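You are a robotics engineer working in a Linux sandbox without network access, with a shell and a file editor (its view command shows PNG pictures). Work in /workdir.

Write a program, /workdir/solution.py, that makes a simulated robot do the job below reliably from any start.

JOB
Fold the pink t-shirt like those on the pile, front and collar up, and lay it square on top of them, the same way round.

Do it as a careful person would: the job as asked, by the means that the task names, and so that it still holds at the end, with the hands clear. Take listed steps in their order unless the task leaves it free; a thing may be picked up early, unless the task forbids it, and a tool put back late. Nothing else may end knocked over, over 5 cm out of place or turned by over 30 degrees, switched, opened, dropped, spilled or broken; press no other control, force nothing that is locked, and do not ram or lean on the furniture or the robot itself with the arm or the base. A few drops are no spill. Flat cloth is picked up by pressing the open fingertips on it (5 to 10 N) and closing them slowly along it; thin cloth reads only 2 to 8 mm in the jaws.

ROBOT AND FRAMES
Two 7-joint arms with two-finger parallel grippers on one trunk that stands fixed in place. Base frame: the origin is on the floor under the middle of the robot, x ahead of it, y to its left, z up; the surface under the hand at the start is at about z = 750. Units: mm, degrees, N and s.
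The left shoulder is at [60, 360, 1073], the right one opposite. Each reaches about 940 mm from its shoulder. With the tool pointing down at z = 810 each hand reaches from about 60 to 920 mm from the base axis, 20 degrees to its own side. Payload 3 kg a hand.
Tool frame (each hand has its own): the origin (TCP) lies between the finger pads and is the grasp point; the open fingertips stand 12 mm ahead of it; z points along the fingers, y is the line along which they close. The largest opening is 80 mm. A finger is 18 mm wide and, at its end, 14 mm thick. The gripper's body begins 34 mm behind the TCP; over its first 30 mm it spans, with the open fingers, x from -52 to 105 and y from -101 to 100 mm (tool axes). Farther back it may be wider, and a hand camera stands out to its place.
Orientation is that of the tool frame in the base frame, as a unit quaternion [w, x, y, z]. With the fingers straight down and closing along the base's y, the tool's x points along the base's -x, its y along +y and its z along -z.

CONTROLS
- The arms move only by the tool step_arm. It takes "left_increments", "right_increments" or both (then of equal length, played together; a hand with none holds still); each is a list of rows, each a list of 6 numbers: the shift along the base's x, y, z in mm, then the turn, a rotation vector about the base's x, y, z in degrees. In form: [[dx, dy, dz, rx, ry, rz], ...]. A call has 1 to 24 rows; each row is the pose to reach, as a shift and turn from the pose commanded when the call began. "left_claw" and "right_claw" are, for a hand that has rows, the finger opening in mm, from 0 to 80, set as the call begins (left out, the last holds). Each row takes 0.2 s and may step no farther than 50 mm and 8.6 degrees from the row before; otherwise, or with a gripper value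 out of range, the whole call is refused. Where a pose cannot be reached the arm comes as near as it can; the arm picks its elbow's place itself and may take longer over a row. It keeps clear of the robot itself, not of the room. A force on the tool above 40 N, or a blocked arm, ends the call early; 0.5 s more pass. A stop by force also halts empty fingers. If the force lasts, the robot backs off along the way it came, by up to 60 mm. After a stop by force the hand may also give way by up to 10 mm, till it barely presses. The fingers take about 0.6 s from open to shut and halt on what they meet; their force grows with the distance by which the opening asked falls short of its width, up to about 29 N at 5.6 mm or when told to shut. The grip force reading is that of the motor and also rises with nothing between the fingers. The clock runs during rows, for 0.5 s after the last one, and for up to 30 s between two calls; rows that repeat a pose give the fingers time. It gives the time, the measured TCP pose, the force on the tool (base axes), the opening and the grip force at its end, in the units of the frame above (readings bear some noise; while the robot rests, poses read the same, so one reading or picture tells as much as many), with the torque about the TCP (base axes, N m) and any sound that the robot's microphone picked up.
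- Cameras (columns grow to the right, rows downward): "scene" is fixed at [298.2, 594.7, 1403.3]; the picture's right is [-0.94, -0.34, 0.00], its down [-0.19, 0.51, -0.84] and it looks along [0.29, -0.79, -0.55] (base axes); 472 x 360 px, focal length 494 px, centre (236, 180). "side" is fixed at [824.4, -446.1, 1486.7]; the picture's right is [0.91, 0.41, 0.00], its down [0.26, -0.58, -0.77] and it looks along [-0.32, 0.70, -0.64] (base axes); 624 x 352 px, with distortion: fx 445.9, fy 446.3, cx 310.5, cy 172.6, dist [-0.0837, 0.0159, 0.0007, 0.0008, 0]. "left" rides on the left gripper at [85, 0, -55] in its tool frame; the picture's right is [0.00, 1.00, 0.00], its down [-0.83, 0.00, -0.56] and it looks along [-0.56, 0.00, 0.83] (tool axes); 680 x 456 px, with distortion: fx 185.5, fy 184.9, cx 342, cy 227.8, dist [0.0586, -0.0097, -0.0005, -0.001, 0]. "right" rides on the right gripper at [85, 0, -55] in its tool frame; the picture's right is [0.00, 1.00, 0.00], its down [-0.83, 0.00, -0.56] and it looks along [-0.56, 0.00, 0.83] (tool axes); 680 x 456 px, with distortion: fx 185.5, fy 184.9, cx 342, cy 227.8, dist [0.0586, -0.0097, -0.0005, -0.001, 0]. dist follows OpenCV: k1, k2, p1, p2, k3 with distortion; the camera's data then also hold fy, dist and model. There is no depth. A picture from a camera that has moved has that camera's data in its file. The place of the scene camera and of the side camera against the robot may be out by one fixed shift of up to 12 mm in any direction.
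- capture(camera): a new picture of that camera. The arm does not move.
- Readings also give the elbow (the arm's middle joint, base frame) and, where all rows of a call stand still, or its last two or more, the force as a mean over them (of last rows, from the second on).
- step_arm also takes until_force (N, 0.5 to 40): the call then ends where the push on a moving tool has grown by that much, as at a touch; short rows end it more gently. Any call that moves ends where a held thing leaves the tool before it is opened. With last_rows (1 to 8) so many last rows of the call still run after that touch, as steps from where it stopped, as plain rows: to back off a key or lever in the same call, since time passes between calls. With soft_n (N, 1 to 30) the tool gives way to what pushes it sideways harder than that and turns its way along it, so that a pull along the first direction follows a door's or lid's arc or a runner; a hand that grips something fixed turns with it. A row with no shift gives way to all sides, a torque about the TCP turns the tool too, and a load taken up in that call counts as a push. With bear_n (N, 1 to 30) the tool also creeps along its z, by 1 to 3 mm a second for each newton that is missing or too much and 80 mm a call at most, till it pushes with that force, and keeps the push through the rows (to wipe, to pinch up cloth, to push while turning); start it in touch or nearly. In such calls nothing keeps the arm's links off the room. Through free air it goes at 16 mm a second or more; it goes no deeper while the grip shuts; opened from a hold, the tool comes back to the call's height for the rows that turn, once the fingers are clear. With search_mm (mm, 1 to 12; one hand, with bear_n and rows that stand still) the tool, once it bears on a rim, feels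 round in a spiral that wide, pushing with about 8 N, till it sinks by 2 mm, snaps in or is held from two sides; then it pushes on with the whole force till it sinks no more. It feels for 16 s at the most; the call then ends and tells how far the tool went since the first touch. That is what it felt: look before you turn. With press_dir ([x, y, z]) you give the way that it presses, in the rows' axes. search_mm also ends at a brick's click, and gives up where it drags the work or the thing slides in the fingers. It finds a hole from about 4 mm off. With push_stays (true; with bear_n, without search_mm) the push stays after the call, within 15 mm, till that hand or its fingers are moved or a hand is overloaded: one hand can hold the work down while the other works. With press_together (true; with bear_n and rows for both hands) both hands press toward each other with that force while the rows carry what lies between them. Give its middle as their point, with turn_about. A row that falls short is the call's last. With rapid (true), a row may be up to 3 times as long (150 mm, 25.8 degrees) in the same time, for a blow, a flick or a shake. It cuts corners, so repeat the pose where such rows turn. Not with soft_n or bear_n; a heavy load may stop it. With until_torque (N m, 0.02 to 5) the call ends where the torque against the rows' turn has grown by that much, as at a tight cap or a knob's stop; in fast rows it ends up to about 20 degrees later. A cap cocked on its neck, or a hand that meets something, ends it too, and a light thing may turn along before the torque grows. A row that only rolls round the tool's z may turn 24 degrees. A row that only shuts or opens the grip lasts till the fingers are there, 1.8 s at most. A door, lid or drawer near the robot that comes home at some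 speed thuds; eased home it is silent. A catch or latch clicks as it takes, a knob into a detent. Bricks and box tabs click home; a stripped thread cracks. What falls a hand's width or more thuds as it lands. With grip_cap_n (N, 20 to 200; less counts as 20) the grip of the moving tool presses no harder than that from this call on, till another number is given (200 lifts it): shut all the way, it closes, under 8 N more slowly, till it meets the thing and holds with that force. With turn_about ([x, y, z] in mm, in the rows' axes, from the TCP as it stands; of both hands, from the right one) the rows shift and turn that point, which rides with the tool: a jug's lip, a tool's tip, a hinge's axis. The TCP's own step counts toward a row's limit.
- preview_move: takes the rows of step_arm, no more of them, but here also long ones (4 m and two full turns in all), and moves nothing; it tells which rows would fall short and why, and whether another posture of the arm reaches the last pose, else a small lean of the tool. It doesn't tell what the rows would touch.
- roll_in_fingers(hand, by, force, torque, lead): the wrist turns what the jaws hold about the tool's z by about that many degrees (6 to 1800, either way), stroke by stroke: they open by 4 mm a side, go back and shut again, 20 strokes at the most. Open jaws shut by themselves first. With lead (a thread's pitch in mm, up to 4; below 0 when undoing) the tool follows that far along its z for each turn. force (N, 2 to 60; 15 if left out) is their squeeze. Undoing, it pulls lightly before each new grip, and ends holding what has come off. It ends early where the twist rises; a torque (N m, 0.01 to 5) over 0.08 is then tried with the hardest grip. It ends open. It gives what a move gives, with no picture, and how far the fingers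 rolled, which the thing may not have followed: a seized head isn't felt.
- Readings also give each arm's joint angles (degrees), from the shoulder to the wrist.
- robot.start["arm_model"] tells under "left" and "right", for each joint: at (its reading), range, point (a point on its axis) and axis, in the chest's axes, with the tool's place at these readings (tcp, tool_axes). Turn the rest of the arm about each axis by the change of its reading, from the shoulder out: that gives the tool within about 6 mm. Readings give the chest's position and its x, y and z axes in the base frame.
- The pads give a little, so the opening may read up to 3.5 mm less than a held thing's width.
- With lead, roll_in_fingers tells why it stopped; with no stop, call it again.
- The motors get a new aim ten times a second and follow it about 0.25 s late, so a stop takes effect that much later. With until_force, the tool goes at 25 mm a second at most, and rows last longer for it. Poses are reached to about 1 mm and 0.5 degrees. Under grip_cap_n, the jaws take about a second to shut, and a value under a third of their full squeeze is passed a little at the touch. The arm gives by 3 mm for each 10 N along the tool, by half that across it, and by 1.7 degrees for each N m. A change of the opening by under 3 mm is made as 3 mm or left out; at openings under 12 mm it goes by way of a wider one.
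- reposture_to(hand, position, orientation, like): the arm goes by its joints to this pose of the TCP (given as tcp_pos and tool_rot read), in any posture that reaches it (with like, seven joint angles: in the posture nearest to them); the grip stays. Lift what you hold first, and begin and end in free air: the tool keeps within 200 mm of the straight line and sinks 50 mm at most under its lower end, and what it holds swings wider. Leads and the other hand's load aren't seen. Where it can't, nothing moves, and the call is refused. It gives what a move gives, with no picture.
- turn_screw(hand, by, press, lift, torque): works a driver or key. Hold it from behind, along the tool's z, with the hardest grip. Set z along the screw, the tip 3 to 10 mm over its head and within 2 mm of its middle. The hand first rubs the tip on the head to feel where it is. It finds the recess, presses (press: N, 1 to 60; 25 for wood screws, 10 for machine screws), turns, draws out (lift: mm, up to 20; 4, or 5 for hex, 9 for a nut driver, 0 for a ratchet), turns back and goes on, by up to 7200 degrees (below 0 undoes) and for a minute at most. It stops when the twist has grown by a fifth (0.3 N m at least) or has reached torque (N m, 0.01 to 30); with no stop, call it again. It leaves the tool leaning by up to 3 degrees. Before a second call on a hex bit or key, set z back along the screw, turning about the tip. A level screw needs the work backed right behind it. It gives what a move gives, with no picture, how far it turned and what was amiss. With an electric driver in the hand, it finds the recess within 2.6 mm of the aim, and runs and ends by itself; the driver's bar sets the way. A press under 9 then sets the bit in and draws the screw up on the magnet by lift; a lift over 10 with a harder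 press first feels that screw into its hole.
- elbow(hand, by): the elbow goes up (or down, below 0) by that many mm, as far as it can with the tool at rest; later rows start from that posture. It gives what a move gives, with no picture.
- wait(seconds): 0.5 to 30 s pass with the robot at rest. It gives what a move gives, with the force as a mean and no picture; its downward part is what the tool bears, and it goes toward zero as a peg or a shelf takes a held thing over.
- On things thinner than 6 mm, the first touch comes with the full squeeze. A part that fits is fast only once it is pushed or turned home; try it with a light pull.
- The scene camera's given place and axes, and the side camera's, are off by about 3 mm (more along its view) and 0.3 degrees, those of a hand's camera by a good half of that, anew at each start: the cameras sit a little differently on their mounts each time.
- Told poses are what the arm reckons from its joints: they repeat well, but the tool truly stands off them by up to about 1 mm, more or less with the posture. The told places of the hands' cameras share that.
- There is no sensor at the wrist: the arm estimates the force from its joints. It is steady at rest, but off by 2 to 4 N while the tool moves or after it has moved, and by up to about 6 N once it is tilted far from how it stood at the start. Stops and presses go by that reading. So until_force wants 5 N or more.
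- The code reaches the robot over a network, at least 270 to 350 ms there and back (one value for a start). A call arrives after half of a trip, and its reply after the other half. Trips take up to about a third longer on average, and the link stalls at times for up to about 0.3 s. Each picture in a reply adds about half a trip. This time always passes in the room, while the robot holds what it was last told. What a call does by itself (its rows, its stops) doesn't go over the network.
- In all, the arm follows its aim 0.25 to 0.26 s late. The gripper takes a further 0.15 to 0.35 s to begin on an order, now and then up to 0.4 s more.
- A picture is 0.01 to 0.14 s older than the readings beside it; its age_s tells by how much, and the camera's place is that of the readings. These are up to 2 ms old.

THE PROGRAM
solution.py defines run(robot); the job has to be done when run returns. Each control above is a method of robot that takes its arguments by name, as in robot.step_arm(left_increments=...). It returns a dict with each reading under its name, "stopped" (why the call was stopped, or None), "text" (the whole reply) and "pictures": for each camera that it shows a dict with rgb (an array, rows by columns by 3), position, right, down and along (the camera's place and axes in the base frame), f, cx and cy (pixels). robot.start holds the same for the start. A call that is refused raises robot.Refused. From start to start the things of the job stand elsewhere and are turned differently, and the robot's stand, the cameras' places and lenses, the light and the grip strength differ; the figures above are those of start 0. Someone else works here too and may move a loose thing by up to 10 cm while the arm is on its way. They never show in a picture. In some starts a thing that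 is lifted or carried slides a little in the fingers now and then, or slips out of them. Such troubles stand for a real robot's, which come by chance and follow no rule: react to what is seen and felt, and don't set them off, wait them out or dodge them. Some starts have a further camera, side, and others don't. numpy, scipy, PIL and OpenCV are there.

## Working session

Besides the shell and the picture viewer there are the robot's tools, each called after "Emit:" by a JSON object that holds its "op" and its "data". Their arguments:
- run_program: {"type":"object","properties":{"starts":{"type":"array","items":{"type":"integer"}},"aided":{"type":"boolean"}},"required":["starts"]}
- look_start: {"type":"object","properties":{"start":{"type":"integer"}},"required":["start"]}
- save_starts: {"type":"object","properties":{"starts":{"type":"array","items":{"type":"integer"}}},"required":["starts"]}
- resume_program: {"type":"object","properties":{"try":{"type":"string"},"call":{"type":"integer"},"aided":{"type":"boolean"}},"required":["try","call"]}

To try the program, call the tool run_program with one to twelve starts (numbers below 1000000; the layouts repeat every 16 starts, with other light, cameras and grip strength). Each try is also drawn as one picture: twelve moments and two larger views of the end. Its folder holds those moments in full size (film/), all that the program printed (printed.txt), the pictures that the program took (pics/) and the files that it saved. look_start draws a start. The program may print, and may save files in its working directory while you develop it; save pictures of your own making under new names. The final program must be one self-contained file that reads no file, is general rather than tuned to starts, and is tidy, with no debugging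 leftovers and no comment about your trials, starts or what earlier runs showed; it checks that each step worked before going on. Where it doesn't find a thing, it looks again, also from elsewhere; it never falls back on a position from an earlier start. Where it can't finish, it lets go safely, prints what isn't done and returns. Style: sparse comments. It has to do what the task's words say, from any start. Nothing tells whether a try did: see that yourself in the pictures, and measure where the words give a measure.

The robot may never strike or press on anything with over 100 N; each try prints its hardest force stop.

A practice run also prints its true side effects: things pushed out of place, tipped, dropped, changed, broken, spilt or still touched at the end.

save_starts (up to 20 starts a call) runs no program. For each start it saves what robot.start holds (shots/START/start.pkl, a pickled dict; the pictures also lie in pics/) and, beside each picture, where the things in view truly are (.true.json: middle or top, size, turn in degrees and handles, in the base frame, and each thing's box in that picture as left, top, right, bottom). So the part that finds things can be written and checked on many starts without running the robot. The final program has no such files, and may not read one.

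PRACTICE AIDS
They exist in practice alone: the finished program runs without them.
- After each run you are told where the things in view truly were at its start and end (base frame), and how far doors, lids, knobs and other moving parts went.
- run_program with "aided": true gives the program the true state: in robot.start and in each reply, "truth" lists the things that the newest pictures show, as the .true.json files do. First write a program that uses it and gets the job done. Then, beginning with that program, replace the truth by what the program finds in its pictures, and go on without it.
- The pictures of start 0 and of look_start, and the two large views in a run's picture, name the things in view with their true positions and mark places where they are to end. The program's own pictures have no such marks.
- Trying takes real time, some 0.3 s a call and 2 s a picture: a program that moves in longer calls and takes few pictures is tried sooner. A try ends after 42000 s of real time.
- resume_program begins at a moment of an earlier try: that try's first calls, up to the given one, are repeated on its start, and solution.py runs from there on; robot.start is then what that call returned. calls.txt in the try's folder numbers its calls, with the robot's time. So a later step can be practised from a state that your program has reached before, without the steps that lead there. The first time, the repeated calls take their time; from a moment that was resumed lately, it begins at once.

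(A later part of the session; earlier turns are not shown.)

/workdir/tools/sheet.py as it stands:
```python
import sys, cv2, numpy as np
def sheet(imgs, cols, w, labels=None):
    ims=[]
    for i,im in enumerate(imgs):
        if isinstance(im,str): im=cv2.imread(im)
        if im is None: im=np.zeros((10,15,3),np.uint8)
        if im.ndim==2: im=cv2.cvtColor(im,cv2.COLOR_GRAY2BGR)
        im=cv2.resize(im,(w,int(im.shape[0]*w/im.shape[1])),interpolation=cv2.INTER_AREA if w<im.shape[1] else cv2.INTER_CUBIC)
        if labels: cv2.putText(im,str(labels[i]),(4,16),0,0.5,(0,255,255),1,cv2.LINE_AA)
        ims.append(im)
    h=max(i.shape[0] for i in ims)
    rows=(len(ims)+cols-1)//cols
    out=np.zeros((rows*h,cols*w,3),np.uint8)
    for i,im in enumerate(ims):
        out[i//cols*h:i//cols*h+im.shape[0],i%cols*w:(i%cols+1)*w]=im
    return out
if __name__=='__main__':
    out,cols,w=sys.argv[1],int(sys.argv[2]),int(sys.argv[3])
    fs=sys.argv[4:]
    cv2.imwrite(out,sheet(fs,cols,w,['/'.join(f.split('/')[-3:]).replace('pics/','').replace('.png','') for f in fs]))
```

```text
truly, at the end (base frame, mm): pink t-shirt middle [655.0, -473.0, 768.0], its own corners (two of the hem, then the upper outer ends) [[504.0, -468.0, 791.0], [705.0, -502.0, 775.0], [744.0, -476.0, 788.0], [537.0, -428.0, 751.0]], the middle of its top edge [620.0, -480.0, 792.0], 27% lying open
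2] f[-1,0,-1] g0.0 | r [735,-463,776] f[-3,-2,5] g6.3 
#24 release:445 t=47.6 (+4.1, 8 rows, real 79) l [595,-45,1200] f[-1,1,-1] g50.2 | r [594,-386,1200] f[-4,-2,-2] g50.2 
#25 cap left [[504,-468,791],[705,-502,775],[744,-476,788],[537,-428,751]] neck [620.0, -480.0, 792.0] open 0.27 top 812.0
#26 cap right [[504,-468,791],[705,-502,775],[744,-476,788],[537,-428,751]] neck [620.0, -480.0, 792.0] open 0.27 top 812.0
off edge [ 2. 57. 45. 30.]
take SH 3 1
#27 pinch:382 t=51.3 (+3.7, 7 rows, real 5) l [555,-314,972] f[0,1,0] g42.2 | r [683,-479,930] f[-3,-1,0] g42.2 
WHY fell short
#28 pinch:390 t=52.3 (+1.0, 1 rows, real 2) l [556,-313,967] f[0,-1,0] g42.2 | r [683,-479,925] f[-3,-2,0] g42.2 
#29 pinch:390 t=53.3 (+1.0, 1 rows, real 2) l [555,-313,962] f[-1,1,0] g42.2 | r [683,-479,920] f[-3,-1,0] g42.2 
#30 pinch:390 t=54.4 (+1.1, 1 rows, real 2) l [555,-313,958] f[-2,0,1] g42.2 | r [683,-479,915] f[-3,-1,0] g42.2 
#31 pinch:391 t=56.5 (+2.1, 4 rows, real 3) l [555,-313,956] f[-2,0,0] g0.0 | r [683,-479,913] f[-4,-1,-1] g0.0 
#32 run:464 t=58.4 (+1.9, 8 rows, real 3) l [554,-312,992] f[-1,0,-1] g0.0 | r [683,-479,964] f[-3,-1,0] g0.0 
#33 stretch:434 t=64.1 (+5.7, 24 rows, real 9) l [494,-233,1061] f[-1,0,-1] g0.0 | r [613,-473,1038] f[-2,-1,-2] g0.0 
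#34 stretch:434 t=69.9 (+5.8, 24 rows, real 9) l [435,-154,1130] f[-1,1,0] g0.0 | r [542,-467,1114] f[-2,0,-2] g0.0 
#35 stretch:434 t=76.2 (+6.3, 24 rows, real 9) l [375,-76,1199] f[-1,0,-1] g0.0 | r [472,-461,1188] f[-3,-2,-1] g0.0 
#36 stretch:434 t=81.8 (+5.6, 24 rows, real 7) l [316,2,1268] f[-1,0,-1] g0.0 | r [402,-456,1264] f[-2,0,-1] g0.0 
#37 stretch:434 t=83.6 (+1.8, 5 rows, real 3) l [304,19,1282] f[-1,0,-1] g0.0 | r [387,-454,1280] f[-1,-1,-1] g0.0 
stretched 480.0
#38 cap scene [[504,-468,791],[705,-502,775],[744,-476,788],[537,-428,751]] neck [620.0, -480.0, 792.0] open 0.27 top 812.0
#39 cap side [[504,-468,791],[705,-502,775],[744,-476,788],[537,-428,751]] neck [620.0, -480.0, 792.0] open 0.27 top 812.0
#40 run:467 t=88.2 (+4.6, 14 rows, real 5) l [725,72,772] f[-1,0,0] g0.0 | r [801,-358,770] f[-4,1,-1] g0.0 
#41 release:445 t=92.2 (+4.0, 9 rows, real 6) l [582,-9,1201] f[0,1,-1] g50.2 | r [583,-350,1198] f[-5,-2,0] g50.2 
#42 cap left [[504,-468,791],[705,-502,775],[744,-476,788],[537,-428,751]] neck [620.0, -480.0, 792.0] open 0.27 top 812.0
#43 cap right [[504,-468,791],[705,-502,775],[744,-476,788],[537,-428,751]] neck [620.0, -480.0, 792.0] open 0.27 top 812.0
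Thu Dec 31 03:47:00 2026

start 33: the program ran to its end; ended at 89 s after 41 calls; force stops 2, the hardest at 62 N; side effects: none; picture: runs/005_start33/film.png
truly, at the start (base frame, mm): pink t-shirt middle [644.0, 26.0, 772.0], its own corners (two of the hem, then the upper outer ends) [[592.0, 6.0, 753.0], [649.0, 31.0, 752.0], [672.0, -38.0, 751.0], [608.0, 144.0, 751.0]], the middle of its top edge [692.0, 57.0, 752.0], 22% lying open; folded teal t-shirt middle [640.0, -415.0, 781.0], turned -89.0 degrees; folded cream t-shirt middle [650.0, -411.0, 760.0], turned -91.0 degrees
truly, at the end (base frame, mm): pink t-shirt middle [773.0, 195.0, 770.0], its own corners (two of the hem, then the upper outer ends) [[702.0, 194.0, 752.0], [710.0, 201.0, 764.0], [706.0, 160.0, 751.0], [630.0, 235.0, 754.0]], the middle of its top edge [709.0, 237.0, 768.0], 24% lying open
1] g0.0 | r [724,40,953] f[1,-2,1] g0.0 
#24 run:464 t=56.4 (+3.4, 8 rows, real 6) l [403,222,1281] f[2,-2,0] g0.0 | r [402,-197,1280] f[0,-2,1] g0.0 
#25 stretch:434 t=60.8 (+4.4, 14 rows, real 6) l [401,291,1281] f[0,-2,-2] g0.0 | r [403,-268,1280] f[1,-1,1] g0.0 
stretched 560.0
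#26 cap scene [[702,194,753],[711,201,765],[710,161,751],[629,221,754]] neck [707.0, 236.0, 769.0] open 0.24 top 828.0
#27 cap side [[702,194,753],[711,201,765],[710,161,751],[629,221,754]] neck [707.0, 236.0, 769.0] open 0.24 top 828.0
#28 run:467 t=65.4 (+4.6, 14 rows, real 18) l [826,279,770] f[0,-4,-1] g0.0 | r [827,-256,770] f[0,-1,1] g0.0 
#29 release:445 t=68.6 (+3.2, 9 rows, real 44) l [642,182,1200] f[0,-2,-2] g50.2 | r [643,-158,1199] f[2,-1,1] g49.8 
#30 cap left [[702,194,752],[710,201,764],[706,160,751],[631,230,755]] neck [709.0, 237.0, 769.0] open 0.24 top 826.0
#31 cap right [[702,194,752],[710,201,764],[706,160,751],[631,230,755]] neck [709.0, 237.0, 769.0] open 0.24 top 826.0
off edge [19. 29.  9.  1.]
take SS 3 2
#32 pinch:382 t=71.2 (+2.6, 7 rows, real 2) l [644,208,1022] f[-5,7,4] g42.2 | r [683,10,1023] f[-1,-10,-1] g41.4 stopped in row 4 (right hand): the force on the tool passed its limit at 57 N (the reading
WHY stopped in row 4 (right hand): the force on the tool passed its limit at 57 N (the readings are from after the stop) (hand on the other arm); the commanded pose is now the measured one
#33 pinch:385 t=73.0 (+1.8, 2 rows, real 2) l [644,209,1014] f[-2,-2,-2] g0.0 | r [684,11,1016] f[1,-1,1] g0.0 
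#34 run:464 t=75.4 (+2.4, 7 rows, real 3) l [402,222,1281] f[0,-2,-2] g0.0 | r [401,-198,1281] f[0,-1,1] g0.0 
#35 stretch:434 t=79.7 (+4.3, 14 rows, real 7) l [402,291,1281] f[0,-1,-2] g0.0 | r [402,-268,1280] f[1,0,-1] g0.0 
stretched 560.0
#36 cap scene [[702,194,752],[710,201,764],[706,160,751],[631,230,755]] neck [709.0, 237.0, 769.0] open 0.24 top 826.0
#37 cap side [[702,194,752],[710,201,764],[706,160,751],[631,230,755]] neck [709.0, 237.0, 769.0] open 0.24 top 826.0
#38 run:467 t=84.2 (+4.5, 14 rows, real 8) l [827,280,771] f[0,-3,0] g0.0 | r [826,-255,770] f[0,-1,2] g0.0 
#39 release:445 t=88.3 (+4.1, 9 rows, real 31) l [642,182,1201] f[1,-2,-3] g49.8 | r [642,-157,1200] f[1,-1,1] g50.2 
#40 cap left [[702,194,752],[710,201,764],[706,160,751],[630,235,754]] neck [709.0, 237.0, 768.0] open 0.24 top 825.0
#41 cap right [[702,194,752],[710,201,764],[706,160,751],[630,235,754]] neck [709.0, 237.0, 768.0] open 0.24 top 825.0
Thu Dec 31 03:46:39 2026

start 62: the program ran to its end; ended at 98 s after 42 calls; force stops 0; side effects: none; picture: runs/005_start62/film.png
truly, at the start (base frame, mm): pink t-shirt middle [565.0, -161.0, 772.0], its own corners (two of the hem, then the upper outer ends) [[518.0, -190.0, 753.0], [568.0, -154.0, 752.0], [605.0, -218.0, 751.0], [507.0, -52.0, 751.0]], the middle of its top edge [606.0, -120.0, 752.0], 22% lying open; folded teal t-shirt middle [490.0, -614.0, 781.0], turned -89.0 degrees; folded cream t-shirt middle [500.0, -610.0, 760.0], turned -91.0 degrees
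truly, at the end (base frame, mm): pink t-shirt middle [663.0, -437.0, 767.0], its own corners (two of the hem, then the upper outer ends) [[555.0, -486.0, 752.0], [702.0, -505.0, 776.0], [646.0, -523.0, 774.0], [515.0, -396.0, 751.0]], the middle of its top edge [619.0, -490.0, 764.0], 28% lying open
l 69) l [722,9,772] f[1,0,0] g0.0 | r [722,-443,775] f[-1,0,8] g3.7 
#23 release:445 t=50.9 (+4.1, 8 rows, real 76) l [583,-46,1200] f[2,0,-2] g50.1 | r [582,-387,1199] f[2,0,-1] g49.8 
#24 cap left [[555,-486,752],[702,-505,776],[646,-523,774],[515,-396,751]] neck [619.0, -490.0, 764.0] open 0.28 top 800.0
#25 cap right [[555,-486,752],[702,-505,776],[646,-523,774],[515,-396,751]] neck [619.0, -490.0, 764.0] open 0.28 top 800.0
off edge [ 7. 55.  9.  9.]
take SH 3 1
#26 pinch:382 t=54.4 (+3.5, 6 rows, real 4) l [533,-355,911] f[1,-1,0] g42.1 | r [701,-506,862] f[1,0,-2] g41.8 
WHY fell short
#27 pinch:390 t=55.5 (+1.1, 1 rows, real 1) l [532,-355,907] f[0,-1,0] g42.1 | r [701,-506,857] f[1,0,-1] g41.8 
#28 pinch:390 t=56.5 (+1.0, 1 rows, real 2) l [532,-354,902] f[0,0,-2] g42.1 | r [701,-506,852] f[1,0,-1] g41.8 
#29 pinch:390 t=57.8 (+1.3, 1 rows, real 2) l [532,-355,897] f[0,0,-1] g42.1 | r [701,-506,847] f[2,-1,0] g41.8 
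#30 pinch:391 t=59.9 (+2.1, 4 rows, real 3) l [532,-355,895] f[0,0,-3] g0.0 | r [701,-506,845] f[2,-1,0] g0.0 
#31 run:464 t=61.3 (+1.4, 9 rows, real 3) l [531,-354,958] f[2,-2,0] g0.0 | r [701,-506,946] f[1,0,0] g0.0 
#32 stretch:434 t=66.9 (+5.6, 24 rows, real 10) l [479,-273,1028] f[0,0,0] g0.0 | r [630,-495,1018] f[1,0,-1] g0.0 
#33 stretch:434 t=72.7 (+5.8, 24 rows, real 10) l [427,-191,1098] f[2,-3,0] g0.0 | r [559,-484,1092] f[0,0,-1] g0.0 
#34 stretch:434 t=78.4 (+5.7, 24 rows, real 10) l [374,-110,1168] f[1,-1,-1] g0.0 | r [488,-473,1164] f[-1,0,-1] g0.0 
#35 stretch:434 t=84.0 (+5.6, 24 rows, real 10) l [323,-29,1238] f[2,0,-1] g0.0 | r [417,-462,1237] f[1,-1,-1] g0.0 
#36 stretch:434 t=87.8 (+3.8, 14 rows, real 5) l [292,18,1280] f[0,0,-1] g0.0 | r [375,-455,1279] f[1,0,-1] g0.0 
stretched 480.0
#37 cap scene [[555,-486,752],[702,-505,776],[646,-523,774],[515,-396,751]] neck [619.0, -490.0, 764.0] open 0.28 top 800.0
#38 cap side [[555,-486,752],[702,-505,776],[646,-523,774],[515,-396,751]] neck [619.0, -490.0, 764.0] open 0.28 top 800.0
#39 run:467 t=93.2 (+5.4, 14 rows, real 5) l [714,70,770] f[1,-1,-2] g0.0 | r [790,-359,770] f[1,1,-2] g0.0 
#40 release:445 t=96.4 (+3.2, 9 rows, real 4) l [571,-9,1199] f[2,0,-2] g50.2 | r [570,-352,1198] f[1,1,-1] g49.6 
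#41 cap left [[555,-486,752],[702,-505,776],[646,-523,774],[515,-396,751]] neck [619.0, -490.0, 764.0] open 0.28 top 800.0
#42 cap right [[555,-486,752],[702,-505,776],[646,-523,774],[515,-396,751]] neck [619.0, -490.0, 764.0] open 0.28 top 800.0
Thu Dec 31 03:46:51 2026

start 43: the program ran to its end; ended at 99 s after 35 calls; force stops 0; side effects: none; picture: runs/005_start43/film.png
truly, at the start (base frame, mm): pink t-shirt middle [590.0, -245.0, 772.0], its own corners (two of the hem, then the upper outer ends) [[537.0, -264.0, 753.0], [594.0, -240.0, 752.0], [617.0, -310.0, 751.0], [557.0, -126.0, 752.0]], the middle of its top edge [639.0, -214.0, 752.0], 22% lying open; folded teal t-shirt middle [490.0, -614.0, 781.0], turned -89.0 degrees; folded cream t-shirt middle [500.0, -610.0, 760.0], turned -91.0 degrees
truly, at the end (base frame, mm): pink t-shirt middle [622.0, -436.0, 766.0], its own corners (two of the hem, then the upper outer ends) [[465.0, -417.0, 765.0], [641.0, -505.0, 779.0], [611.0, -483.0, 796.0], [489.0, -397.0, 751.0]], the middle of its top edge [570.0, -496.0, 759.0], 31% lying open
3 
stretched 490.63161580211226
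#16 cap scene [[450,-481,862],[398,-496,1049],[380,-464,1027],[470,-418,821]] neck [430.0, -497.0, 958.0] open 0.14 top 1179.0
#17 cap side [[448,-487,863],[397,-496,1050],[379,-465,1027],[465,-426,820]] neck [430.0, -498.0, 958.0] open 0.14 top 1179.0
#18 run:443 t=44.9 (+4.1, 11 rows, real 87) l [721,16,772] f[-1,2,0] g0.0 | r [722,-450,774] f[-1,-2,8] g4.3 
#19 release:445 t=53.8 (+8.9, 8 rows, real 173) l [580,-45,1201] f[-2,0,0] g50.5 | r [580,-386,1198] f[-1,1,1] g50.5 
#20 cap left [[465,-417,765],[641,-505,779],[611,-483,796],[489,-397,751]] neck [570.0, -496.0, 759.0] open 0.31 top 800.0
#21 cap right [[465,-417,765],[641,-505,779],[611,-483,796],[489,-397,751]] neck [570.0, -496.0, 759.0] open 0.31 top 800.0
off edge [ 5. 60. 57. 13.]
take HH 0 1
#22 pinch:382 t=58.0 (+4.2, 6 rows, real 5) l [483,-392,878] f[-2,0,-2] g42.6 | r [640,-506,860] f[1,0,0] g42.2 
WHY fell short
#23 pinch:385 t=59.9 (+1.9, 2 rows, real 3) l [483,-392,875] f[0,0,1] g0.0 | r [640,-506,852] f[1,-1,0] g0.0 
#24 run:464 t=63.5 (+3.6, 8 rows, real 6) l [482,-391,938] f[-1,1,-1] g0.0 | r [640,-505,952] f[-1,-1,-1] g0.0 
#25 stretch:434 t=69.2 (+5.7, 24 rows, real 8) l [441,-311,1015] f[-1,0,0] g0.0 | r [577,-480,1028] f[-2,-1,-2] g0.0 
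#26 stretch:434 t=74.8 (+5.6, 24 rows, real 10) l [400,-231,1094] f[-2,0,-2] g0.0 | r [514,-456,1102] f[0,1,0] g0.0 
#27 stretch:434 t=80.5 (+5.7, 24 rows, real 10) l [359,-151,1172] f[0,0,0] g0.0 | r [451,-431,1176] f[1,1,-1] g0.0 
#28 stretch:434 t=86.2 (+5.7, 24 rows, real 9) l [318,-71,1250] f[-1,1,-1] g0.0 | r [388,-405,1252] f[-1,0,0] g0.0 
#29 stretch:434 t=89.0 (+2.8, 9 rows, real 5) l [302,-41,1280] f[0,0,0] g0.0 | r [364,-396,1280] f[0,1,-1] g0.0 
stretched 360.00000000000006
#30 cap scene [[465,-417,765],[641,-505,779],[611,-483,796],[489,-397,751]] neck [570.0, -496.0, 759.0] open 0.31 top 800.0
#31 cap side [[465,-417,765],[641,-505,779],[611,-483,796],[489,-397,751]] neck [570.0, -496.0, 759.0] open 0.31 top 800.0
#32 run:467 t=93.8 (+4.8, 14 rows, real 7) l [723,22,770] f[-1,1,0] g0.0 | r [781,-309,770] f[0,1,0] g0.0 
#33 release:445 t=97.4 (+3.6, 9 rows, real 5) l [569,-10,1200] f[-1,1,1] g50.2 | r [570,-350,1200] f[-3,1,0] g50.2 
#34 cap left [[465,-417,765],[641,-505,779],[611,-483,796],[489,-397,751]] neck [570.0, -496.0, 759.0] open 0.31 top 800.0
#35 cap right [[465,-417,765],[641,-505,779],[611,-483,796],[489,-397,751]] neck [570.0, -496.0, 759.0] open 0.31 top 800.0
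Thu Dec 31 03:46:38 2026

start 70: the program ran to its end; ended at 113 s after 45 calls; force stops 0; side effects: none; picture: runs/005_start70/film.png
truly, at the start (base frame, mm): pink t-shirt middle [650.0, -221.0, 772.0], its own corners (two of the hem, then the upper outer ends) [[607.0, -256.0, 753.0], [653.0, -215.0, 752.0], [698.0, -273.0, 751.0], [579.0, -121.0, 751.0]], the middle of its top edge [686.0, -176.0, 752.0], 22% lying open; folded teal t-shirt middle [590.0, -614.0, 781.0], turned -89.0 degrees; folded cream t-shirt middle [600.0, -610.0, 760.0], turned -91.0 degrees
truly, at the end (base frame, mm): pink t-shirt middle [681.0, -454.0, 768.0], its own corners (two of the hem, then the upper outer ends) [[537.0, -466.0, 773.0], [710.0, -493.0, 786.0], [696.0, -467.0, 810.0], [536.0, -399.0, 751.0]], the middle of its top edge [626.0, -460.0, 757.0], 29% lying open
 was asked; the 
stretched 260.36178675066736
#26 cap scene [[537,-466,773],[710,-493,786],[696,-467,810],[536,-399,751]] neck [626.0, -460.0, 757.0] open 0.29 top 814.0
#27 cap side [[537,-466,773],[710,-493,786],[696,-467,810],[536,-399,751]] neck [626.0, -460.0, 757.0] open 0.29 top 814.0
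#28 run:467 t=65.2 (+6.0, 19 rows, real 8) l [781,-37,768] f[-3,1,0] g0.0 | r [819,-251,770] f[1,1,1] g0.0 
#29 release:445 t=68.7 (+3.5, 9 rows, real 5) l [617,-9,1199] f[-4,0,-1] g50.2 | r [617,-350,1200] f[1,0,1] g49.9 
#30 cap left [[537,-466,773],[710,-493,786],[696,-467,810],[536,-399,751]] neck [626.0, -460.0, 757.0] open 0.29 top 814.0
#31 cap right [[537,-466,773],[710,-493,786],[696,-467,810],[536,-399,751]] neck [626.0, -460.0, 757.0] open 0.29 top 814.0
off edge [ 8. 72. 76. 13.]
take SH 3 1
#32 pinch:382 t=72.8 (+4.1, 7 rows, real 5) l [559,-332,926] f[-4,0,1] g42.4 | r [710,-493,862] f[2,0,-2] g41.9 
WHY fell short
#33 pinch:385 t=74.7 (+1.9, 2 rows, real 4) l [559,-332,922] f[-3,0,1] g0.0 | r [709,-493,854] f[2,0,-2] g0.0 
#34 run:464 t=76.6 (+1.9, 8 rows, real 4) l [558,-330,951] f[-3,-1,1] g0.0 | r [710,-493,904] f[0,-1,0] g0.0 
#35 stretch:434 t=83.1 (+6.5, 24 rows, real 11) l [509,-252,1026] f[-2,0,-1] g0.0 | r [645,-484,989] f[0,-1,1] g0.0 
#36 stretch:434 t=88.8 (+5.7, 24 rows, real 10) l [459,-174,1101] f[0,-2,-1] g0.0 | r [580,-476,1074] f[3,0,0] g0.0 
#37 stretch:434 t=94.5 (+5.7, 24 rows, real 9) l [410,-94,1176] f[-2,-1,0] g0.0 | r [515,-467,1160] f[1,-1,-1] g0.0 
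#38 stretch:434 t=100.2 (+5.7, 24 rows, real 9) l [360,-16,1250] f[-3,-2,0] g0.0 | r [449,-458,1244] f[1,-2,-1] g0.0 
#39 stretch:434 t=103.1 (+2.9, 10 rows, real 5) l [339,17,1281] f[-4,-1,-1] g0.0 | r [423,-455,1280] f[1,-1,0] g0.0 
stretched 480.0
#40 cap scene [[537,-466,773],[710,-493,786],[696,-467,810],[536,-399,751]] neck [626.0, -460.0, 757.0] open 0.29 top 814.0
#41 cap side [[537,-466,773],[710,-493,786],[696,-467,810],[536,-399,751]] neck [626.0, -460.0, 757.0] open 0.29 top 814.0
#42 run:467 t=107.9 (+4.8, 14 rows, real 6) l [762,70,771] f[-1,-2,0] g0.0 | r [837,-359,770] f[2,-1,1] g0.0 
#43 release:445 t=111.9 (+4.0, 9 rows, real 6) l [619,-10,1200] f[-2,0,0] g50.4 | r [619,-350,1199] f[1,-1,-1] g50.2 
#44 cap left [[537,-466,773],[710,-493,786],[696,-467,810],[536,-399,751]] neck [626.0, -460.0, 757.0] open 0.29 top 814.0
#45 cap right [[537,-466,773],[710,-493,786],[696,-467,810],[536,-399,751]] neck [626.0, -460.0, 757.0] open 0.29 top 814.0
Thu Dec 31 03:45:02 2026

start 92: the program crashed; ended at 56 s after 25 calls; force stops 0; side effects: pink tee on the floor; picture: runs/005_start92/film.png
truly, at the start (base frame, mm): pink t-shirt middle [607.0, 29.0, 772.0], its own corners (two of the hem, then the upper outer ends) [[558.0, 4.0, 753.0], [611.0, 35.0, 752.0], [643.0, -31.0, 751.0], [558.0, 142.0, 752.0]], the middle of its top edge [651.0, 66.0, 752.0], 22% lying open; folded teal t-shirt middle [540.0, -414.0, 781.0], turned -89.0 degrees; folded cream t-shirt middle [550.0, -410.0, 760.0], turned -91.0 degrees
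truly, at the end (base frame, mm): pink t-shirt middle [760.0, 384.0, 21.0], its own corners (two of the hem, then the upper outer ends) [[874.0, 423.0, 2.0], [766.0, 409.0, 5.0], [606.0, 302.0, 1.0], [809.0, 396.0, 1.0]], the middle of its top edge [793.0, 299.0, 8.0], 28% lying open
truly, parts that move: door lever turns from 0 (shut) to 40 (open) degrees: -0 at the start, -0 to -0 on the way, -0 at the end
2, 1 rows, real 21) r [642,113,860] f[0,-1,1] g42.0 
#8 pinch:390 t=15.4 (+1.0, 1 rows, real 20) r [641,113,855] f[-1,1,0] g42.0 
#9 pinch:391 t=17.2 (+1.8, 4 rows, real 28) r [642,113,854] f[-1,2,0] g0.0 
#10 run:426 t=18.8 (+1.6, 1 rows, real 26) r [642,113,864] f[1,0,-2] g41.9 
#11 pinch:382 t=20.0 (+1.2, 3 rows, real 19) r [642,113,864] f[1,0,-2] g41.9 
WHY fell short
#12 pinch:385 t=21.7 (+1.7, 2 rows, real 29) r [641,113,858] f[0,0,0] g0.0 
span 187.98249918542948
#13 run:418 t=28.3 (+6.6, 21 rows, real 61) l [699,98,1037] f[1,-1,-1] g60.1 | r [651,-380,970] f[0,0,0] g0.0 
#14 cap left [[618,272,760],[641,226,752],[650,109,756],[599,270,751]] neck [702.0, 210.0, 752.0] open 0.26 top 816.0
tip [702. 354.] (array([692.32877246, 340.01903587]), np.float64(-124.67325802622206))
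#15 pinch:382 t=31.0 (+2.7, 5 rows, real 17) l [691,341,767] f[0,0,1] g42.1 
#16 pinch:390 t=32.1 (+1.1, 1 rows, real 26) l [692,341,766] f[-2,1,8] g42.0 
#17 pinch:391 t=38.6 (+6.5, 4 rows, real 187) l [693,340,766] f[1,-1,6] g5.8 
span 751.7841969397865
#18 run:440 t=42.1 (+3.5, 8 rows, real 98) l [528,328,1176] f[0,-2,-2] g5.1 | r [531,-424,1180] f[0,0,0] g0.0 
#19 stretch:434 t=46.5 (+4.4, 14 rows, real 70) l [529,399,1177] f[1,0,-2] g5.1 | r [531,-494,1180] f[1,0,0] g0.0 
stretched 891.7841969397865
#20 cap scene [[548,426,898],[481,431,851],[496,333,909],[471,401,990]] neck [544.0, 387.0, 1016.0] open 0.15 top 1174.0
#21 cap side [[548,427,898],[482,432,851],[497,333,909],[471,401,990]] neck [544.0, 388.0, 1016.0] open 0.15 top 1174.0
#22 run:443 t=50.8 (+4.3, 11 rows, real 70) l [828,384,768] f[1,-1,-2] g5.1 | r [829,-480,772] f[1,1,1] g0.0 
#23 release:445 t=54.7 (+3.9, 9 rows, real 47) l [690,122,1197] f[0,-1,-2] g50.4 | r [691,-218,1200] f[1,1,0] g49.6 
#24 cap left [[874,423,2],[766,409,5],[606,302,1],[809,396,1]] neck [793.0, 299.0, 8.0] open 0.28 top 78.0
#25 cap right [[874,423,2],[766,409,5],[606,302,1],[809,396,1]] neck [793.0, 299.0, 8.0] open 0.28 top 78.0
Traceback (most recent call last):
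  File "solution.py", line 451, in run
    edge = outline(mask)
  File "solution.py", line 181, in outline
    return max(contours, key=len)[:, 0, ::-1] * CELL + [GRID_X[0], GRID_Y[0]]
           ~~~^^^^^^^^^^^^^^^^^^^
ValueError: max() iterable argument is empty

start 8: the program ran to its end; ended at 87 s after 34 calls; force stops 0; side effects: none; picture: runs/005_start8/film.png
truly, at the start (base frame, mm): pink t-shirt middle [642.0, 240.0, 772.0], its own corners (two of the hem, then the upper outer ends) [[606.0, 198.0, 753.0], [644.0, 247.0, 752.0], [698.0, 198.0, 751.0], [554.0, 326.0, 751.0]], the middle of its top edge [669.0, 292.0, 752.0], 22% lying open; folded teal t-shirt middle [887.0, -124.0, 781.0], turned -44.0 degrees; folded cream t-shirt middle [891.0, -114.0, 760.0], turned -46.0 degrees
truly, at the end (base frame, mm): pink t-shirt middle [607.0, 531.0, 771.0], its own corners (two of the hem, then the upper outer ends) [[567.0, 557.0, 761.0], [546.0, 528.0, 768.0], [455.0, 516.0, 754.0], [532.0, 578.0, 751.0]], the middle of its top edge [560.0, 498.0, 752.0], 25% lying open
 146) l [421,472,1178] f[0,0,-1] g4.1 | r [422,9,1180] f[0,0,0] g0.0 
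#15 stretch:434 t=39.4 (+4.7, 15 rows, real 144) l [422,542,1178] f[0,0,-1] g4.1 | r [422,-62,1180] f[1,-1,0] g0.0 
stretched 603.7491347700825
#16 cap scene [[384,562,1027],[395,536,994],[335,523,938],[409,582,944]] neck [430.0, 502.0, 982.0] open 0.14 top 1203.0
#17 cap side [[384,562,1027],[396,535,994],[335,522,938],[410,581,944]] neck [431.0, 502.0, 983.0] open 0.14 top 1203.0
#18 run:443 t=43.7 (+4.3, 11 rows, real 93) l [721,528,770] f[0,1,1] g4.1 | r [722,-48,772] f[1,-3,1] g0.0 
#19 release:445 t=47.5 (+3.8, 8 rows, real 59) l [581,410,1197] f[-2,-1,0] g49.9 | r [584,71,1198] f[1,-1,0] g49.7 
#20 cap left [[567,557,761],[546,528,768],[455,516,754],[532,578,751]] neck [560.0, 498.0, 752.0] open 0.25 top 810.0
#21 cap right [[567,557,761],[546,528,768],[455,516,754],[532,578,751]] neck [560.0, 498.0, 752.0] open 0.25 top 810.0
off edge [42. 59.  2. 16.]
take SH 0 2
#22 pinch:382 t=52.0 (+4.5, 8 rows, real 7) l [575,498,972] f[0,0,0] g42.0 | r [513,337,997] f[0,-4,1] g41.5 
WHY fell short
#23 pinch:385 t=54.3 (+2.3, 2 rows, real 4) l [574,497,968] f[0,1,0] g0.0 | r [513,337,991] f[1,-1,1] g0.0 
#24 run:464 t=56.1 (+1.8, 8 rows, real 5) l [574,498,1018] f[0,0,0] g0.0 | r [512,336,1010] f[1,-1,1] g0.0 
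#25 stretch:434 t=62.6 (+6.5, 24 rows, real 12) l [557,522,1096] f[1,2,0] g0.0 | r [442,286,1092] f[0,-3,0] g0.0 
#26 stretch:434 t=68.3 (+5.7, 24 rows, real 10) l [540,547,1175] f[0,2,0] g0.0 | r [371,234,1173] f[2,-1,1] g0.0 
#27 stretch:434 t=74.0 (+5.7, 24 rows, real 10) l [522,572,1253] f[0,1,0] g0.0 | r [300,183,1253] f[2,0,-1] g0.0 
#28 stretch:434 t=76.5 (+2.5, 8 rows, real 4) l [516,581,1280] f[0,0,-1] g0.0 | r [275,167,1280] f[1,-2,-1] g0.0 
stretched 479.99999999999994
#29 cap scene [[567,557,761],[546,528,768],[455,516,754],[532,578,751]] neck [560.0, 498.0, 752.0] open 0.25 top 810.0
#30 cap side [[567,557,761],[546,528,768],[455,516,754],[532,578,751]] neck [560.0, 498.0, 752.0] open 0.25 top 810.0
#31 run:467 t=81.4 (+4.9, 14 rows, real 7) l [873,349,769] f[1,1,1] g0.0 | r [655,-27,770] f[1,0,1] g0.0 
#32 release:445 t=85.5 (+4.1, 9 rows, real 6) l [607,432,1200] f[-1,0,1] g49.9 | r [608,93,1201] f[1,-1,0] g50.4 
#33 cap left [[567,557,761],[546,528,768],[455,516,754],[532,578,751]] neck [560.0, 498.0, 752.0] open 0.25 top 810.0
#34 cap right [[567,557,761],[546,528,768],[455,516,754],[532,578,751]] neck [560.0, 498.0, 752.0] open 0.25 top 810.0
Thu Dec 31 03:43:50 2026

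start 31: the program ran to its end; ended at 84 s after 33 calls; force stops 0; side effects: none; picture: runs/005_start31/film.png
truly, at the start (base frame, mm): pink t-shirt middle [668.0, -224.0, 772.0], its own corners (two of the hem, then the upper outer ends) [[615.0, -240.0, 753.0], [673.0, -219.0, 752.0], [692.0, -290.0, 751.0], [641.0, -104.0, 751.0]], the middle of its top edge [719.0, -196.0, 752.0], 22% lying open; folded teal t-shirt middle [640.0, -664.0, 781.0], turned -89.0 degrees; folded cream t-shirt middle [650.0, -660.0, 760.0], turned -91.0 degrees
truly, at the end (base frame, mm): pink t-shirt middle [727.0, -175.0, 757.0], its own corners (two of the hem, then the upper outer ends) [[624.0, -225.0, 767.0], [872.0, -380.0, 774.0], [569.0, -321.0, 754.0], [794.0, 67.0, 782.0]], the middle of its top edge [606.0, -63.0, 752.0], 61% lying open
 real 102) l [495,-31,1180] f[-1,0,0] g4.4 | r [493,-426,1176] f[1,0,-4] g4.6 
#15 stretch:434 t=44.9 (+2.2, 14 rows, real 50) l [495,-6,1180] f[0,-2,0] g4.8 | r [493,-451,1176] f[0,2,-1] g4.9 stopped in row 7 (right hand): the force on the tool changed by as much as was asked; the 
stretched 445.0196175451145
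#16 cap scene [[501,-136,883],[494,-422,920],[511,-450,1145],[477,-5,1177]] neck [516.0, -226.0, 1071.0] open 0.14 top 1195.0
#17 cap side [[499,-136,883],[493,-422,920],[511,-450,1145],[477,-5,1176]] neck [514.0, -226.0, 1071.0] open 0.14 top 1195.0
#18 run:443 t=49.7 (+4.8, 11 rows, real 73) l [793,-20,772] f[0,0,1] g4.3 | r [794,-437,772] f[-1,0,0] g4.6 
#19 release:445 t=53.0 (+3.3, 8 rows, real 40) l [655,-58,1198] f[0,0,-1] g50.2 | r [655,-399,1198] f[1,-1,-3] g50.5 
#20 cap left [[525,-125,753],[565,-435,762],[807,-437,762],[813,6,762]] neck [750.0, -228.0, 752.0] open 0.68 top 800.0
#21 cap right [[525,-125,753],[565,-435,762],[807,-437,762],[813,6,762]] neck [750.0, -228.0, 752.0] open 0.68 top 800.0
off edge [ 1.  1. 10.  2.]
take SH 3 1
#22 pinch:382 t=57.2 (+4.2, 6 rows, real 14) l [808,-9,772] f[0,1,1] g42.2 | r [574,-421,770] f[2,0,-2] g42.5 
#23 pinch:390 t=58.3 (+1.1, 1 rows, real 9) l [808,-8,767] f[0,0,1] g42.2 | r [574,-421,765] f[1,0,-1] g42.5 
#24 pinch:390 t=60.0 (+1.7, 1 rows, real 18) l [809,-9,766] f[-1,0,6] g42.2 | r [575,-421,764] f[0,0,6] g41.4 
#25 pinch:391 t=66.5 (+6.5, 4 rows, real 103) l [809,-9,766] f[-1,0,6] g4.2 | r [575,-421,764] f[0,0,6] g4.7 
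#26 run:464 t=69.9 (+3.4, 10 rows, real 84) l [375,-75,1280] f[-1,0,0] g4.1 | r [434,-410,1279] f[0,0,-1] g2.8 
#27 stretch:434 t=73.5 (+3.6, 14 rows, real 105) l [363,-6,1280] f[0,-1,0] g4.1 | r [447,-479,1279] f[1,1,-1] g2.8 
stretched 480.0
#28 cap scene [[382,-266,1073],[444,-479,1269],[442,-340,960],[353,-7,1280]] neck [385.0, -107.0, 1052.0] open 0.18 top 1295.0
#29 cap side [[382,-266,1073],[444,-479,1269],[443,-340,960],[353,-7,1280]] neck [385.0, -107.0, 1052.0] open 0.18 top 1295.0
#30 run:467 t=78.4 (+4.9, 14 rows, real 114) l [784,46,770] f[0,0,2] g4.1 | r [862,-383,771] f[0,1,1] g2.8 
#31 release:445 t=82.8 (+4.4, 9 rows, real 97) l [642,-34,1200] f[-1,0,0] g49.4 | r [644,-373,1200] f[2,0,-3] g49.6 
#32 cap left [[624,-225,767],[872,-380,774],[569,-321,754],[794,67,782]] neck [606.0, -63.0, 752.0] open 0.61 top 792.0
#33 cap right [[624,-225,767],[872,-380,774],[569,-321,754],[794,67,782]] neck [606.0, -63.0, 752.0] open 0.61 top 792.0
Thu Dec 31 03:55:12 2026

start 53: the program ran to its end; ended at 92 s after 42 calls; force stops 0; side effects: none; picture: runs/005_start53/film.png
truly, at the start (base frame, mm): pink t-shirt middle [587.0, -282.0, 772.0], its own corners (two of the hem, then the upper outer ends) [[532.0, -290.0, 753.0], [592.0, -278.0, 752.0], [601.0, -351.0, 751.0], [577.0, -159.0, 751.0]], the middle of its top edge [641.0, -261.0, 752.0], 22% lying open; folded teal t-shirt middle [540.0, -714.0, 781.0], turned -89.0 degrees; folded cream t-shirt middle [550.0, -710.0, 760.0], turned -91.0 degrees
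truly, at the end (base frame, mm): pink t-shirt middle [561.0, -528.0, 766.0], its own corners (two of the hem, then the upper outer ends) [[407.0, -515.0, 765.0], [583.0, -561.0, 786.0], [568.0, -548.0, 792.0], [450.0, -470.0, 751.0]], the middle of its top edge [489.0, -525.0, 779.0], 30% lying open
92,808]] neck [362.0, -532.0, 953.0] open 0.13 top 1189.0
#23 run:443 t=43.9 (+3.9, 11 rows, real 86) l [755,-11,772] f[0,-1,-1] g0.0 | r [661,-548,774] f[1,2,4] g6.1 
#24 release:445 t=49.0 (+5.1, 9 rows, real 116) l [570,-82,1199] f[-1,-1,-1] g49.7 | r [570,-423,1200] f[1,2,-1] g49.7 
#25 cap left [[407,-515,765],[583,-561,786],[568,-548,792],[450,-470,751]] neck [489.0, -525.0, 779.0] open 0.3 top 811.0
#26 cap right [[407,-515,765],[583,-561,786],[568,-548,792],[450,-470,751]] neck [489.0, -525.0, 779.0] open 0.3 top 811.0
off edge [ 9. 76. 74. 20.]
take SH 3 1
#27 pinch:382 t=53.5 (+4.5, 7 rows, real 7) l [488,-370,958] f[1,0,-2] g41.8 | r [580,-534,930] f[0,1,0] g41.4 
WHY fell short
#28 pinch:390 t=55.3 (+1.8, 1 rows, real 3) l [488,-370,954] f[-1,0,-3] g41.8 | r [580,-534,925] f[0,2,1] g41.4 
#29 pinch:390 t=56.4 (+1.1, 1 rows, real 2) l [488,-370,949] f[-1,0,-1] g41.8 | r [581,-534,920] f[0,1,1] g41.4 
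#30 pinch:390 t=57.4 (+1.0, 1 rows, real 2) l [488,-369,943] f[0,1,-2] g41.8 | r [581,-534,915] f[0,0,1] g41.4 
#31 pinch:391 t=59.0 (+1.6, 4 rows, real 3) l [488,-369,942] f[-1,1,-1] g0.0 | r [581,-534,914] f[1,1,1] g0.0 
#32 run:464 t=60.5 (+1.5, 7 rows, real 3) l [487,-367,982] f[-2,1,-2] g0.0 | r [580,-533,963] f[1,3,0] g0.0 
#33 stretch:434 t=66.1 (+5.6, 24 rows, real 11) l [436,-294,1060] f[-1,-2,-2] g0.0 | r [526,-541,1047] f[2,2,-1] g0.0 
#34 stretch:434 t=71.7 (+5.6, 24 rows, real 9) l [384,-221,1139] f[-2,-1,-2] g0.0 | r [472,-549,1130] f[1,1,-1] g0.0 
#35 stretch:434 t=77.3 (+5.6, 24 rows, real 10) l [332,-147,1217] f[-1,0,-2] g0.0 | r [418,-557,1214] f[-1,1,-2] g0.0 
#36 stretch:434 t=81.9 (+4.6, 19 rows, real 7) l [292,-90,1279] f[0,-1,-2] g0.0 | r [375,-563,1280] f[0,0,-2] g0.0 
stretched 479.99999999999994
#37 cap scene [[407,-515,765],[583,-561,786],[568,-548,792],[450,-470,751]] neck [489.0, -525.0, 779.0] open 0.3 top 811.0
#38 cap side [[407,-515,765],[583,-561,786],[568,-548,792],[450,-470,751]] neck [489.0, -525.0, 779.0] open 0.3 top 811.0
#39 run:467 t=87.1 (+5.2, 14 rows, real 8) l [714,-37,769] f[-1,0,-1] g0.0 | r [789,-468,770] f[1,2,-1] g0.0 
#40 release:445 t=91.1 (+4.0, 9 rows, real 6) l [571,-118,1198] f[-1,1,-2] g49.7 | r [571,-458,1198] f[0,2,0] g49.7 
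#41 cap left [[407,-515,765],[583,-561,786],[568,-548,792],[450,-470,751]] neck [489.0, -525.0, 779.0] open 0.3 top 811.0
#42 cap right [[407,-515,765],[583,-561,786],[568,-548,792],[450,-470,751]] neck [489.0, -525.0, 779.0] open 0.3 top 811.0
Thu Dec 31 03:44:50 2026
```

```bash
cd /workdir
for s in 31 0 7 8; do echo == $s; sed -n 2,17p runs/005_start$s/printed.txt | grep -v 'cap s' | cut -c1-150 | sed 's/np.float64//; s/array//'; done; python3 tools/sheet.py v/a.png 4 420 $(ls runs/005_start31/pics/*.png | grep -v 000_ | head -12) $(for s in 0 7 8 26; do ls runs/005_start$s/pics/*.png | grep -v 000_ | head -1; done)
```

```text
== 31
#1 pinch:382 t=2.3 (+2.3, 5 rows, real 16) l [570,222,1080] f[-1,1,1] g80.0 | r [640,-285,784] f[0,0,1] g50.0 
#2 pinch:385 t=4.8 (+2.5, 2 rows, real 91) r [641,-286,773] f[-1,1,5] g7.3 
#3 run:418 t=9.2 (+4.4, 17 rows, real 178) l [640,-59,1039] f[0,0,0] g60.0 | r [588,-410,965] f[-2,-1,-2] g7.1 
#4 cap left [[559,-382,757],[621,-432,879],[590,-443,842],[673,-175,758]] neck [629.0, -395.0, 767.0] open 0.25 top 975.0
tip [ 666. -174.] (([ 663.57091085, -190.82556168]), (-98.21497366851261))
#5 pinch:382 t=12.4 (+3.2, 8 rows, real 75) l [664,-187,772] f[0,0,2] g42.0 
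#6 pinch:390 t=13.4 (+1.0, 1 rows, real 25) l [664,-187,767] f[-1,0,1] g42.0 
#7 pinch:390 t=14.5 (+1.1, 1 rows, real 22) l [665,-188,766] f[-1,1,8] g42.0 
#8 pinch:391 t=20.9 (+6.4, 4 rows, real 142) l [665,-188,766] f[1,0,7] g4.4 
span 312.21441016809257
#9 run:418 t=27.9 (+7.0, 22 rows, real 149) l [578,212,971] f[0,0,0] g4.3 | r [628,-268,1036] f[-1,0,-3] g59.3 
#10 cap right [[611,69,752],[641,-54,752],[671,-92,751],[571,227,968]] neck [590.0, 90.0, 762.0] open 0.28 top 975.0
tip [ 650. -132.] (([ 650.15111831, -115.00067168]), (89.49067321158358))
#11 pinch:382 t=31.6 (+3.7, 7 rows, real 82) r [650,-115,766] f[0,0,-2] g42.2 
#12 pinch:390 t=32.6 (+1.0, 1 rows, real 31) r [650,-115,764] f[0,1,6] g42.2 
#13 pinch:391 t=39.0 (+6.4, 4 rows, real 177) r [650,-115,764] f[1,0,4] g4.9 
== 0
#1 pinch:382 t=2.5 (+2.5, 5 rows, real 21) l [598,112,784] f[1,1,2] g49.9 | r [594,-329,1080] f[0,0,0] g80.0 
#2 pinch:385 t=5.8 (+3.3, 2 rows, real 147) l [599,111,776] f[-1,-1,6] g4.8 
#3 run:418 t=11.2 (+5.4, 17 rows, real 186) l [614,240,967] f[0,-2,0] g4.2 | r [664,-110,1040] f[0,1,0] g60.2 
#4 cap right [[575,247,812],[616,220,752],[587,98,752],[583,253,751]] neck [661.0, 172.0, 752.0] open 0.18 top 970.0
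tip [742. 346.] (([725.00341503, 346.34073343]), (178.85153561388557))
#5 pinch:382 t=15.8 (+4.6, 6 rows, real 73) r [698,137,943] f[0,-7,-1] g41.9 
WHY fell short
#6 pinch:385 t=18.1 (+2.3, 2 rows, real 39) r [698,138,941] f[0,-6,2] g0.0 
#7 run:426 t=20.0 (+1.9, 1 rows, real 33) r [698,137,948] f[1,-6,-4] g41.9 
#8 pinch:382 t=21.1 (+1.1, 4 rows, real 22) r [698,137,948] f[1,-6,-4] g41.9 
WHY fell short
#9 pinch:385 t=23.0 (+1.9, 2 rows, real 36) r [699,138,944] f[0,-8,1] g0.0 
span 135.10310877252235
#10 run:418 t=27.0 (+4.0, 20 rows, real 55) l [613,270,1006] f[-2,0,1] g59.8 | r [695,139,1027] f[1,0,0] g0.0 
#11 cap left [[573,255,756],[616,220,751],[588,95,754],[587,255,751]] neck [664.0, 172.0, 754.0] open 0.27 top 811.0
tip [574. 346.] (([584.01160371, 332.26072086]), (-53.91974582298531))
== 7
#1 pinch:382 t=2.4 (+2.4, 5 rows, real 18) l [522,221,1080] f[1,-1,-1] g79.9 | r [548,-278,784] f[0,1,1] g50.2 
#2 pinch:385 t=8.5 (+6.1, 2 rows, real 303) r [548,-278,776] f[-1,1,6] g8.2 
#3 run:418 t=13.6 (+5.1, 17 rows, real 141) l [593,-57,1041] f[1,-2,0] g60.1 | r [542,-406,968] f[0,0,1] g7.9 
#4 cap left [[499,-391,757],[564,-429,874],[542,-463,840],[627,-189,755]] neck [571.0, -402.0, 765.0] open 0.23 top 978.0
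tip [ 672. -700.] (([ 664.45102688, -684.76802689]), (116.3630371636036))
#5 pinch:382 t=16.8 (+3.2, 8 rows, real 73) l [607,-198,999] f[1,-1,-1] g41.9 
WHY fell short
#6 pinch:385 t=18.6 (+1.8, 2 rows, real 41) l [607,-199,996] f[1,-3,0] g0.0 
#7 run:426 t=20.4 (+1.8, 1 rows, real 40) l [606,-198,1005] f[1,-1,0] g42.2 
#8 pinch:382 t=21.4 (+1.0, 6 rows, real 23) l [606,-200,1005] f[0,-1,0] g42.2 
WHY fell short
#9 pinch:385 t=23.0 (+1.6, 2 rows, real 38) l [606,-200,999] f[2,-1,0] g0.0 
span 219.9502898384087
#10 run:418 t=26.2 (+3.2, 20 rows, real 84) l [605,-199,1012] f[0,1,-1] g0.0 | r [542,-422,987] f[1,1,2] g60.4 
#11 cap right [[496,-397,751],[568,-441,763],[552,-471,751],[627,-189,755]] neck [578.0, -404.0, 752.0] open 0.27 top 833.0
tip [ 550. -502.] (([ 557.5974816 , -486.79216408]), (63.454351388896676))
== 8
#1 pinch:382 t=2.4 (+2.4, 4 rows, real 18) l [608,302,784] f[0,0,2] g49.9 | r [546,-174,1080] f[1,-2,0] g79.9 
#2 pinch:385 t=5.4 (+3.0, 2 rows, real 125) l [609,302,776] f[0,1,6] g7.4 
#3 run:418 t=10.5 (+5.1, 17 rows, real 177) l [576,445,967] f[1,1,-1] g7.2 | r [629,92,1041] f[0,-1,0] g60.0 
#4 cap right [[557,460,795],[586,413,752],[622,312,752],[510,448,751]] neck [642.0, 425.0, 752.0] open 0.18 top 973.0
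tip [660. 718.] (([662.29529864, 701.15566552]), (-82.24036428426773))
#5 pinch:382 t=13.7 (+3.2, 7 rows, real 55) r [631,169,1017] f[0,0,1] g42.0 
WHY fell short
#6 pinch:385 t=15.4 (+1.7, 2 rows, real 25) r [630,170,1012] f[2,-2,0] g0.0 
#7 run:426 t=17.1 (+1.7, 1 rows, real 24) r [629,169,1022] f[1,0,1] g42.0 
#8 pinch:382 t=18.2 (+1.1, 7 rows, real 16) r [629,169,1022] f[2,0,1] g42.0 
WHY fell short
#9 pinch:385 t=19.9 (+1.7, 2 rows, real 22) r [629,169,1019] f[1,-1,2] g0.0 
span 284.3460743530672
#10 run:418 t=24.3 (+4.4, 19 rows, real 52) l [577,459,987] f[-1,1,1] g60.0 | r [628,168,1031] f[-1,-1,0] g0.0 
#11 cap left [[555,456,755],[589,418,752],[623,311,755],[511,449,751]] neck [641.0, 423.0, 752.0] open 0.23 top 829.0
tip [532. 554.] (([534.57510259, 537.19616572]), (-81.28749128926138))
```

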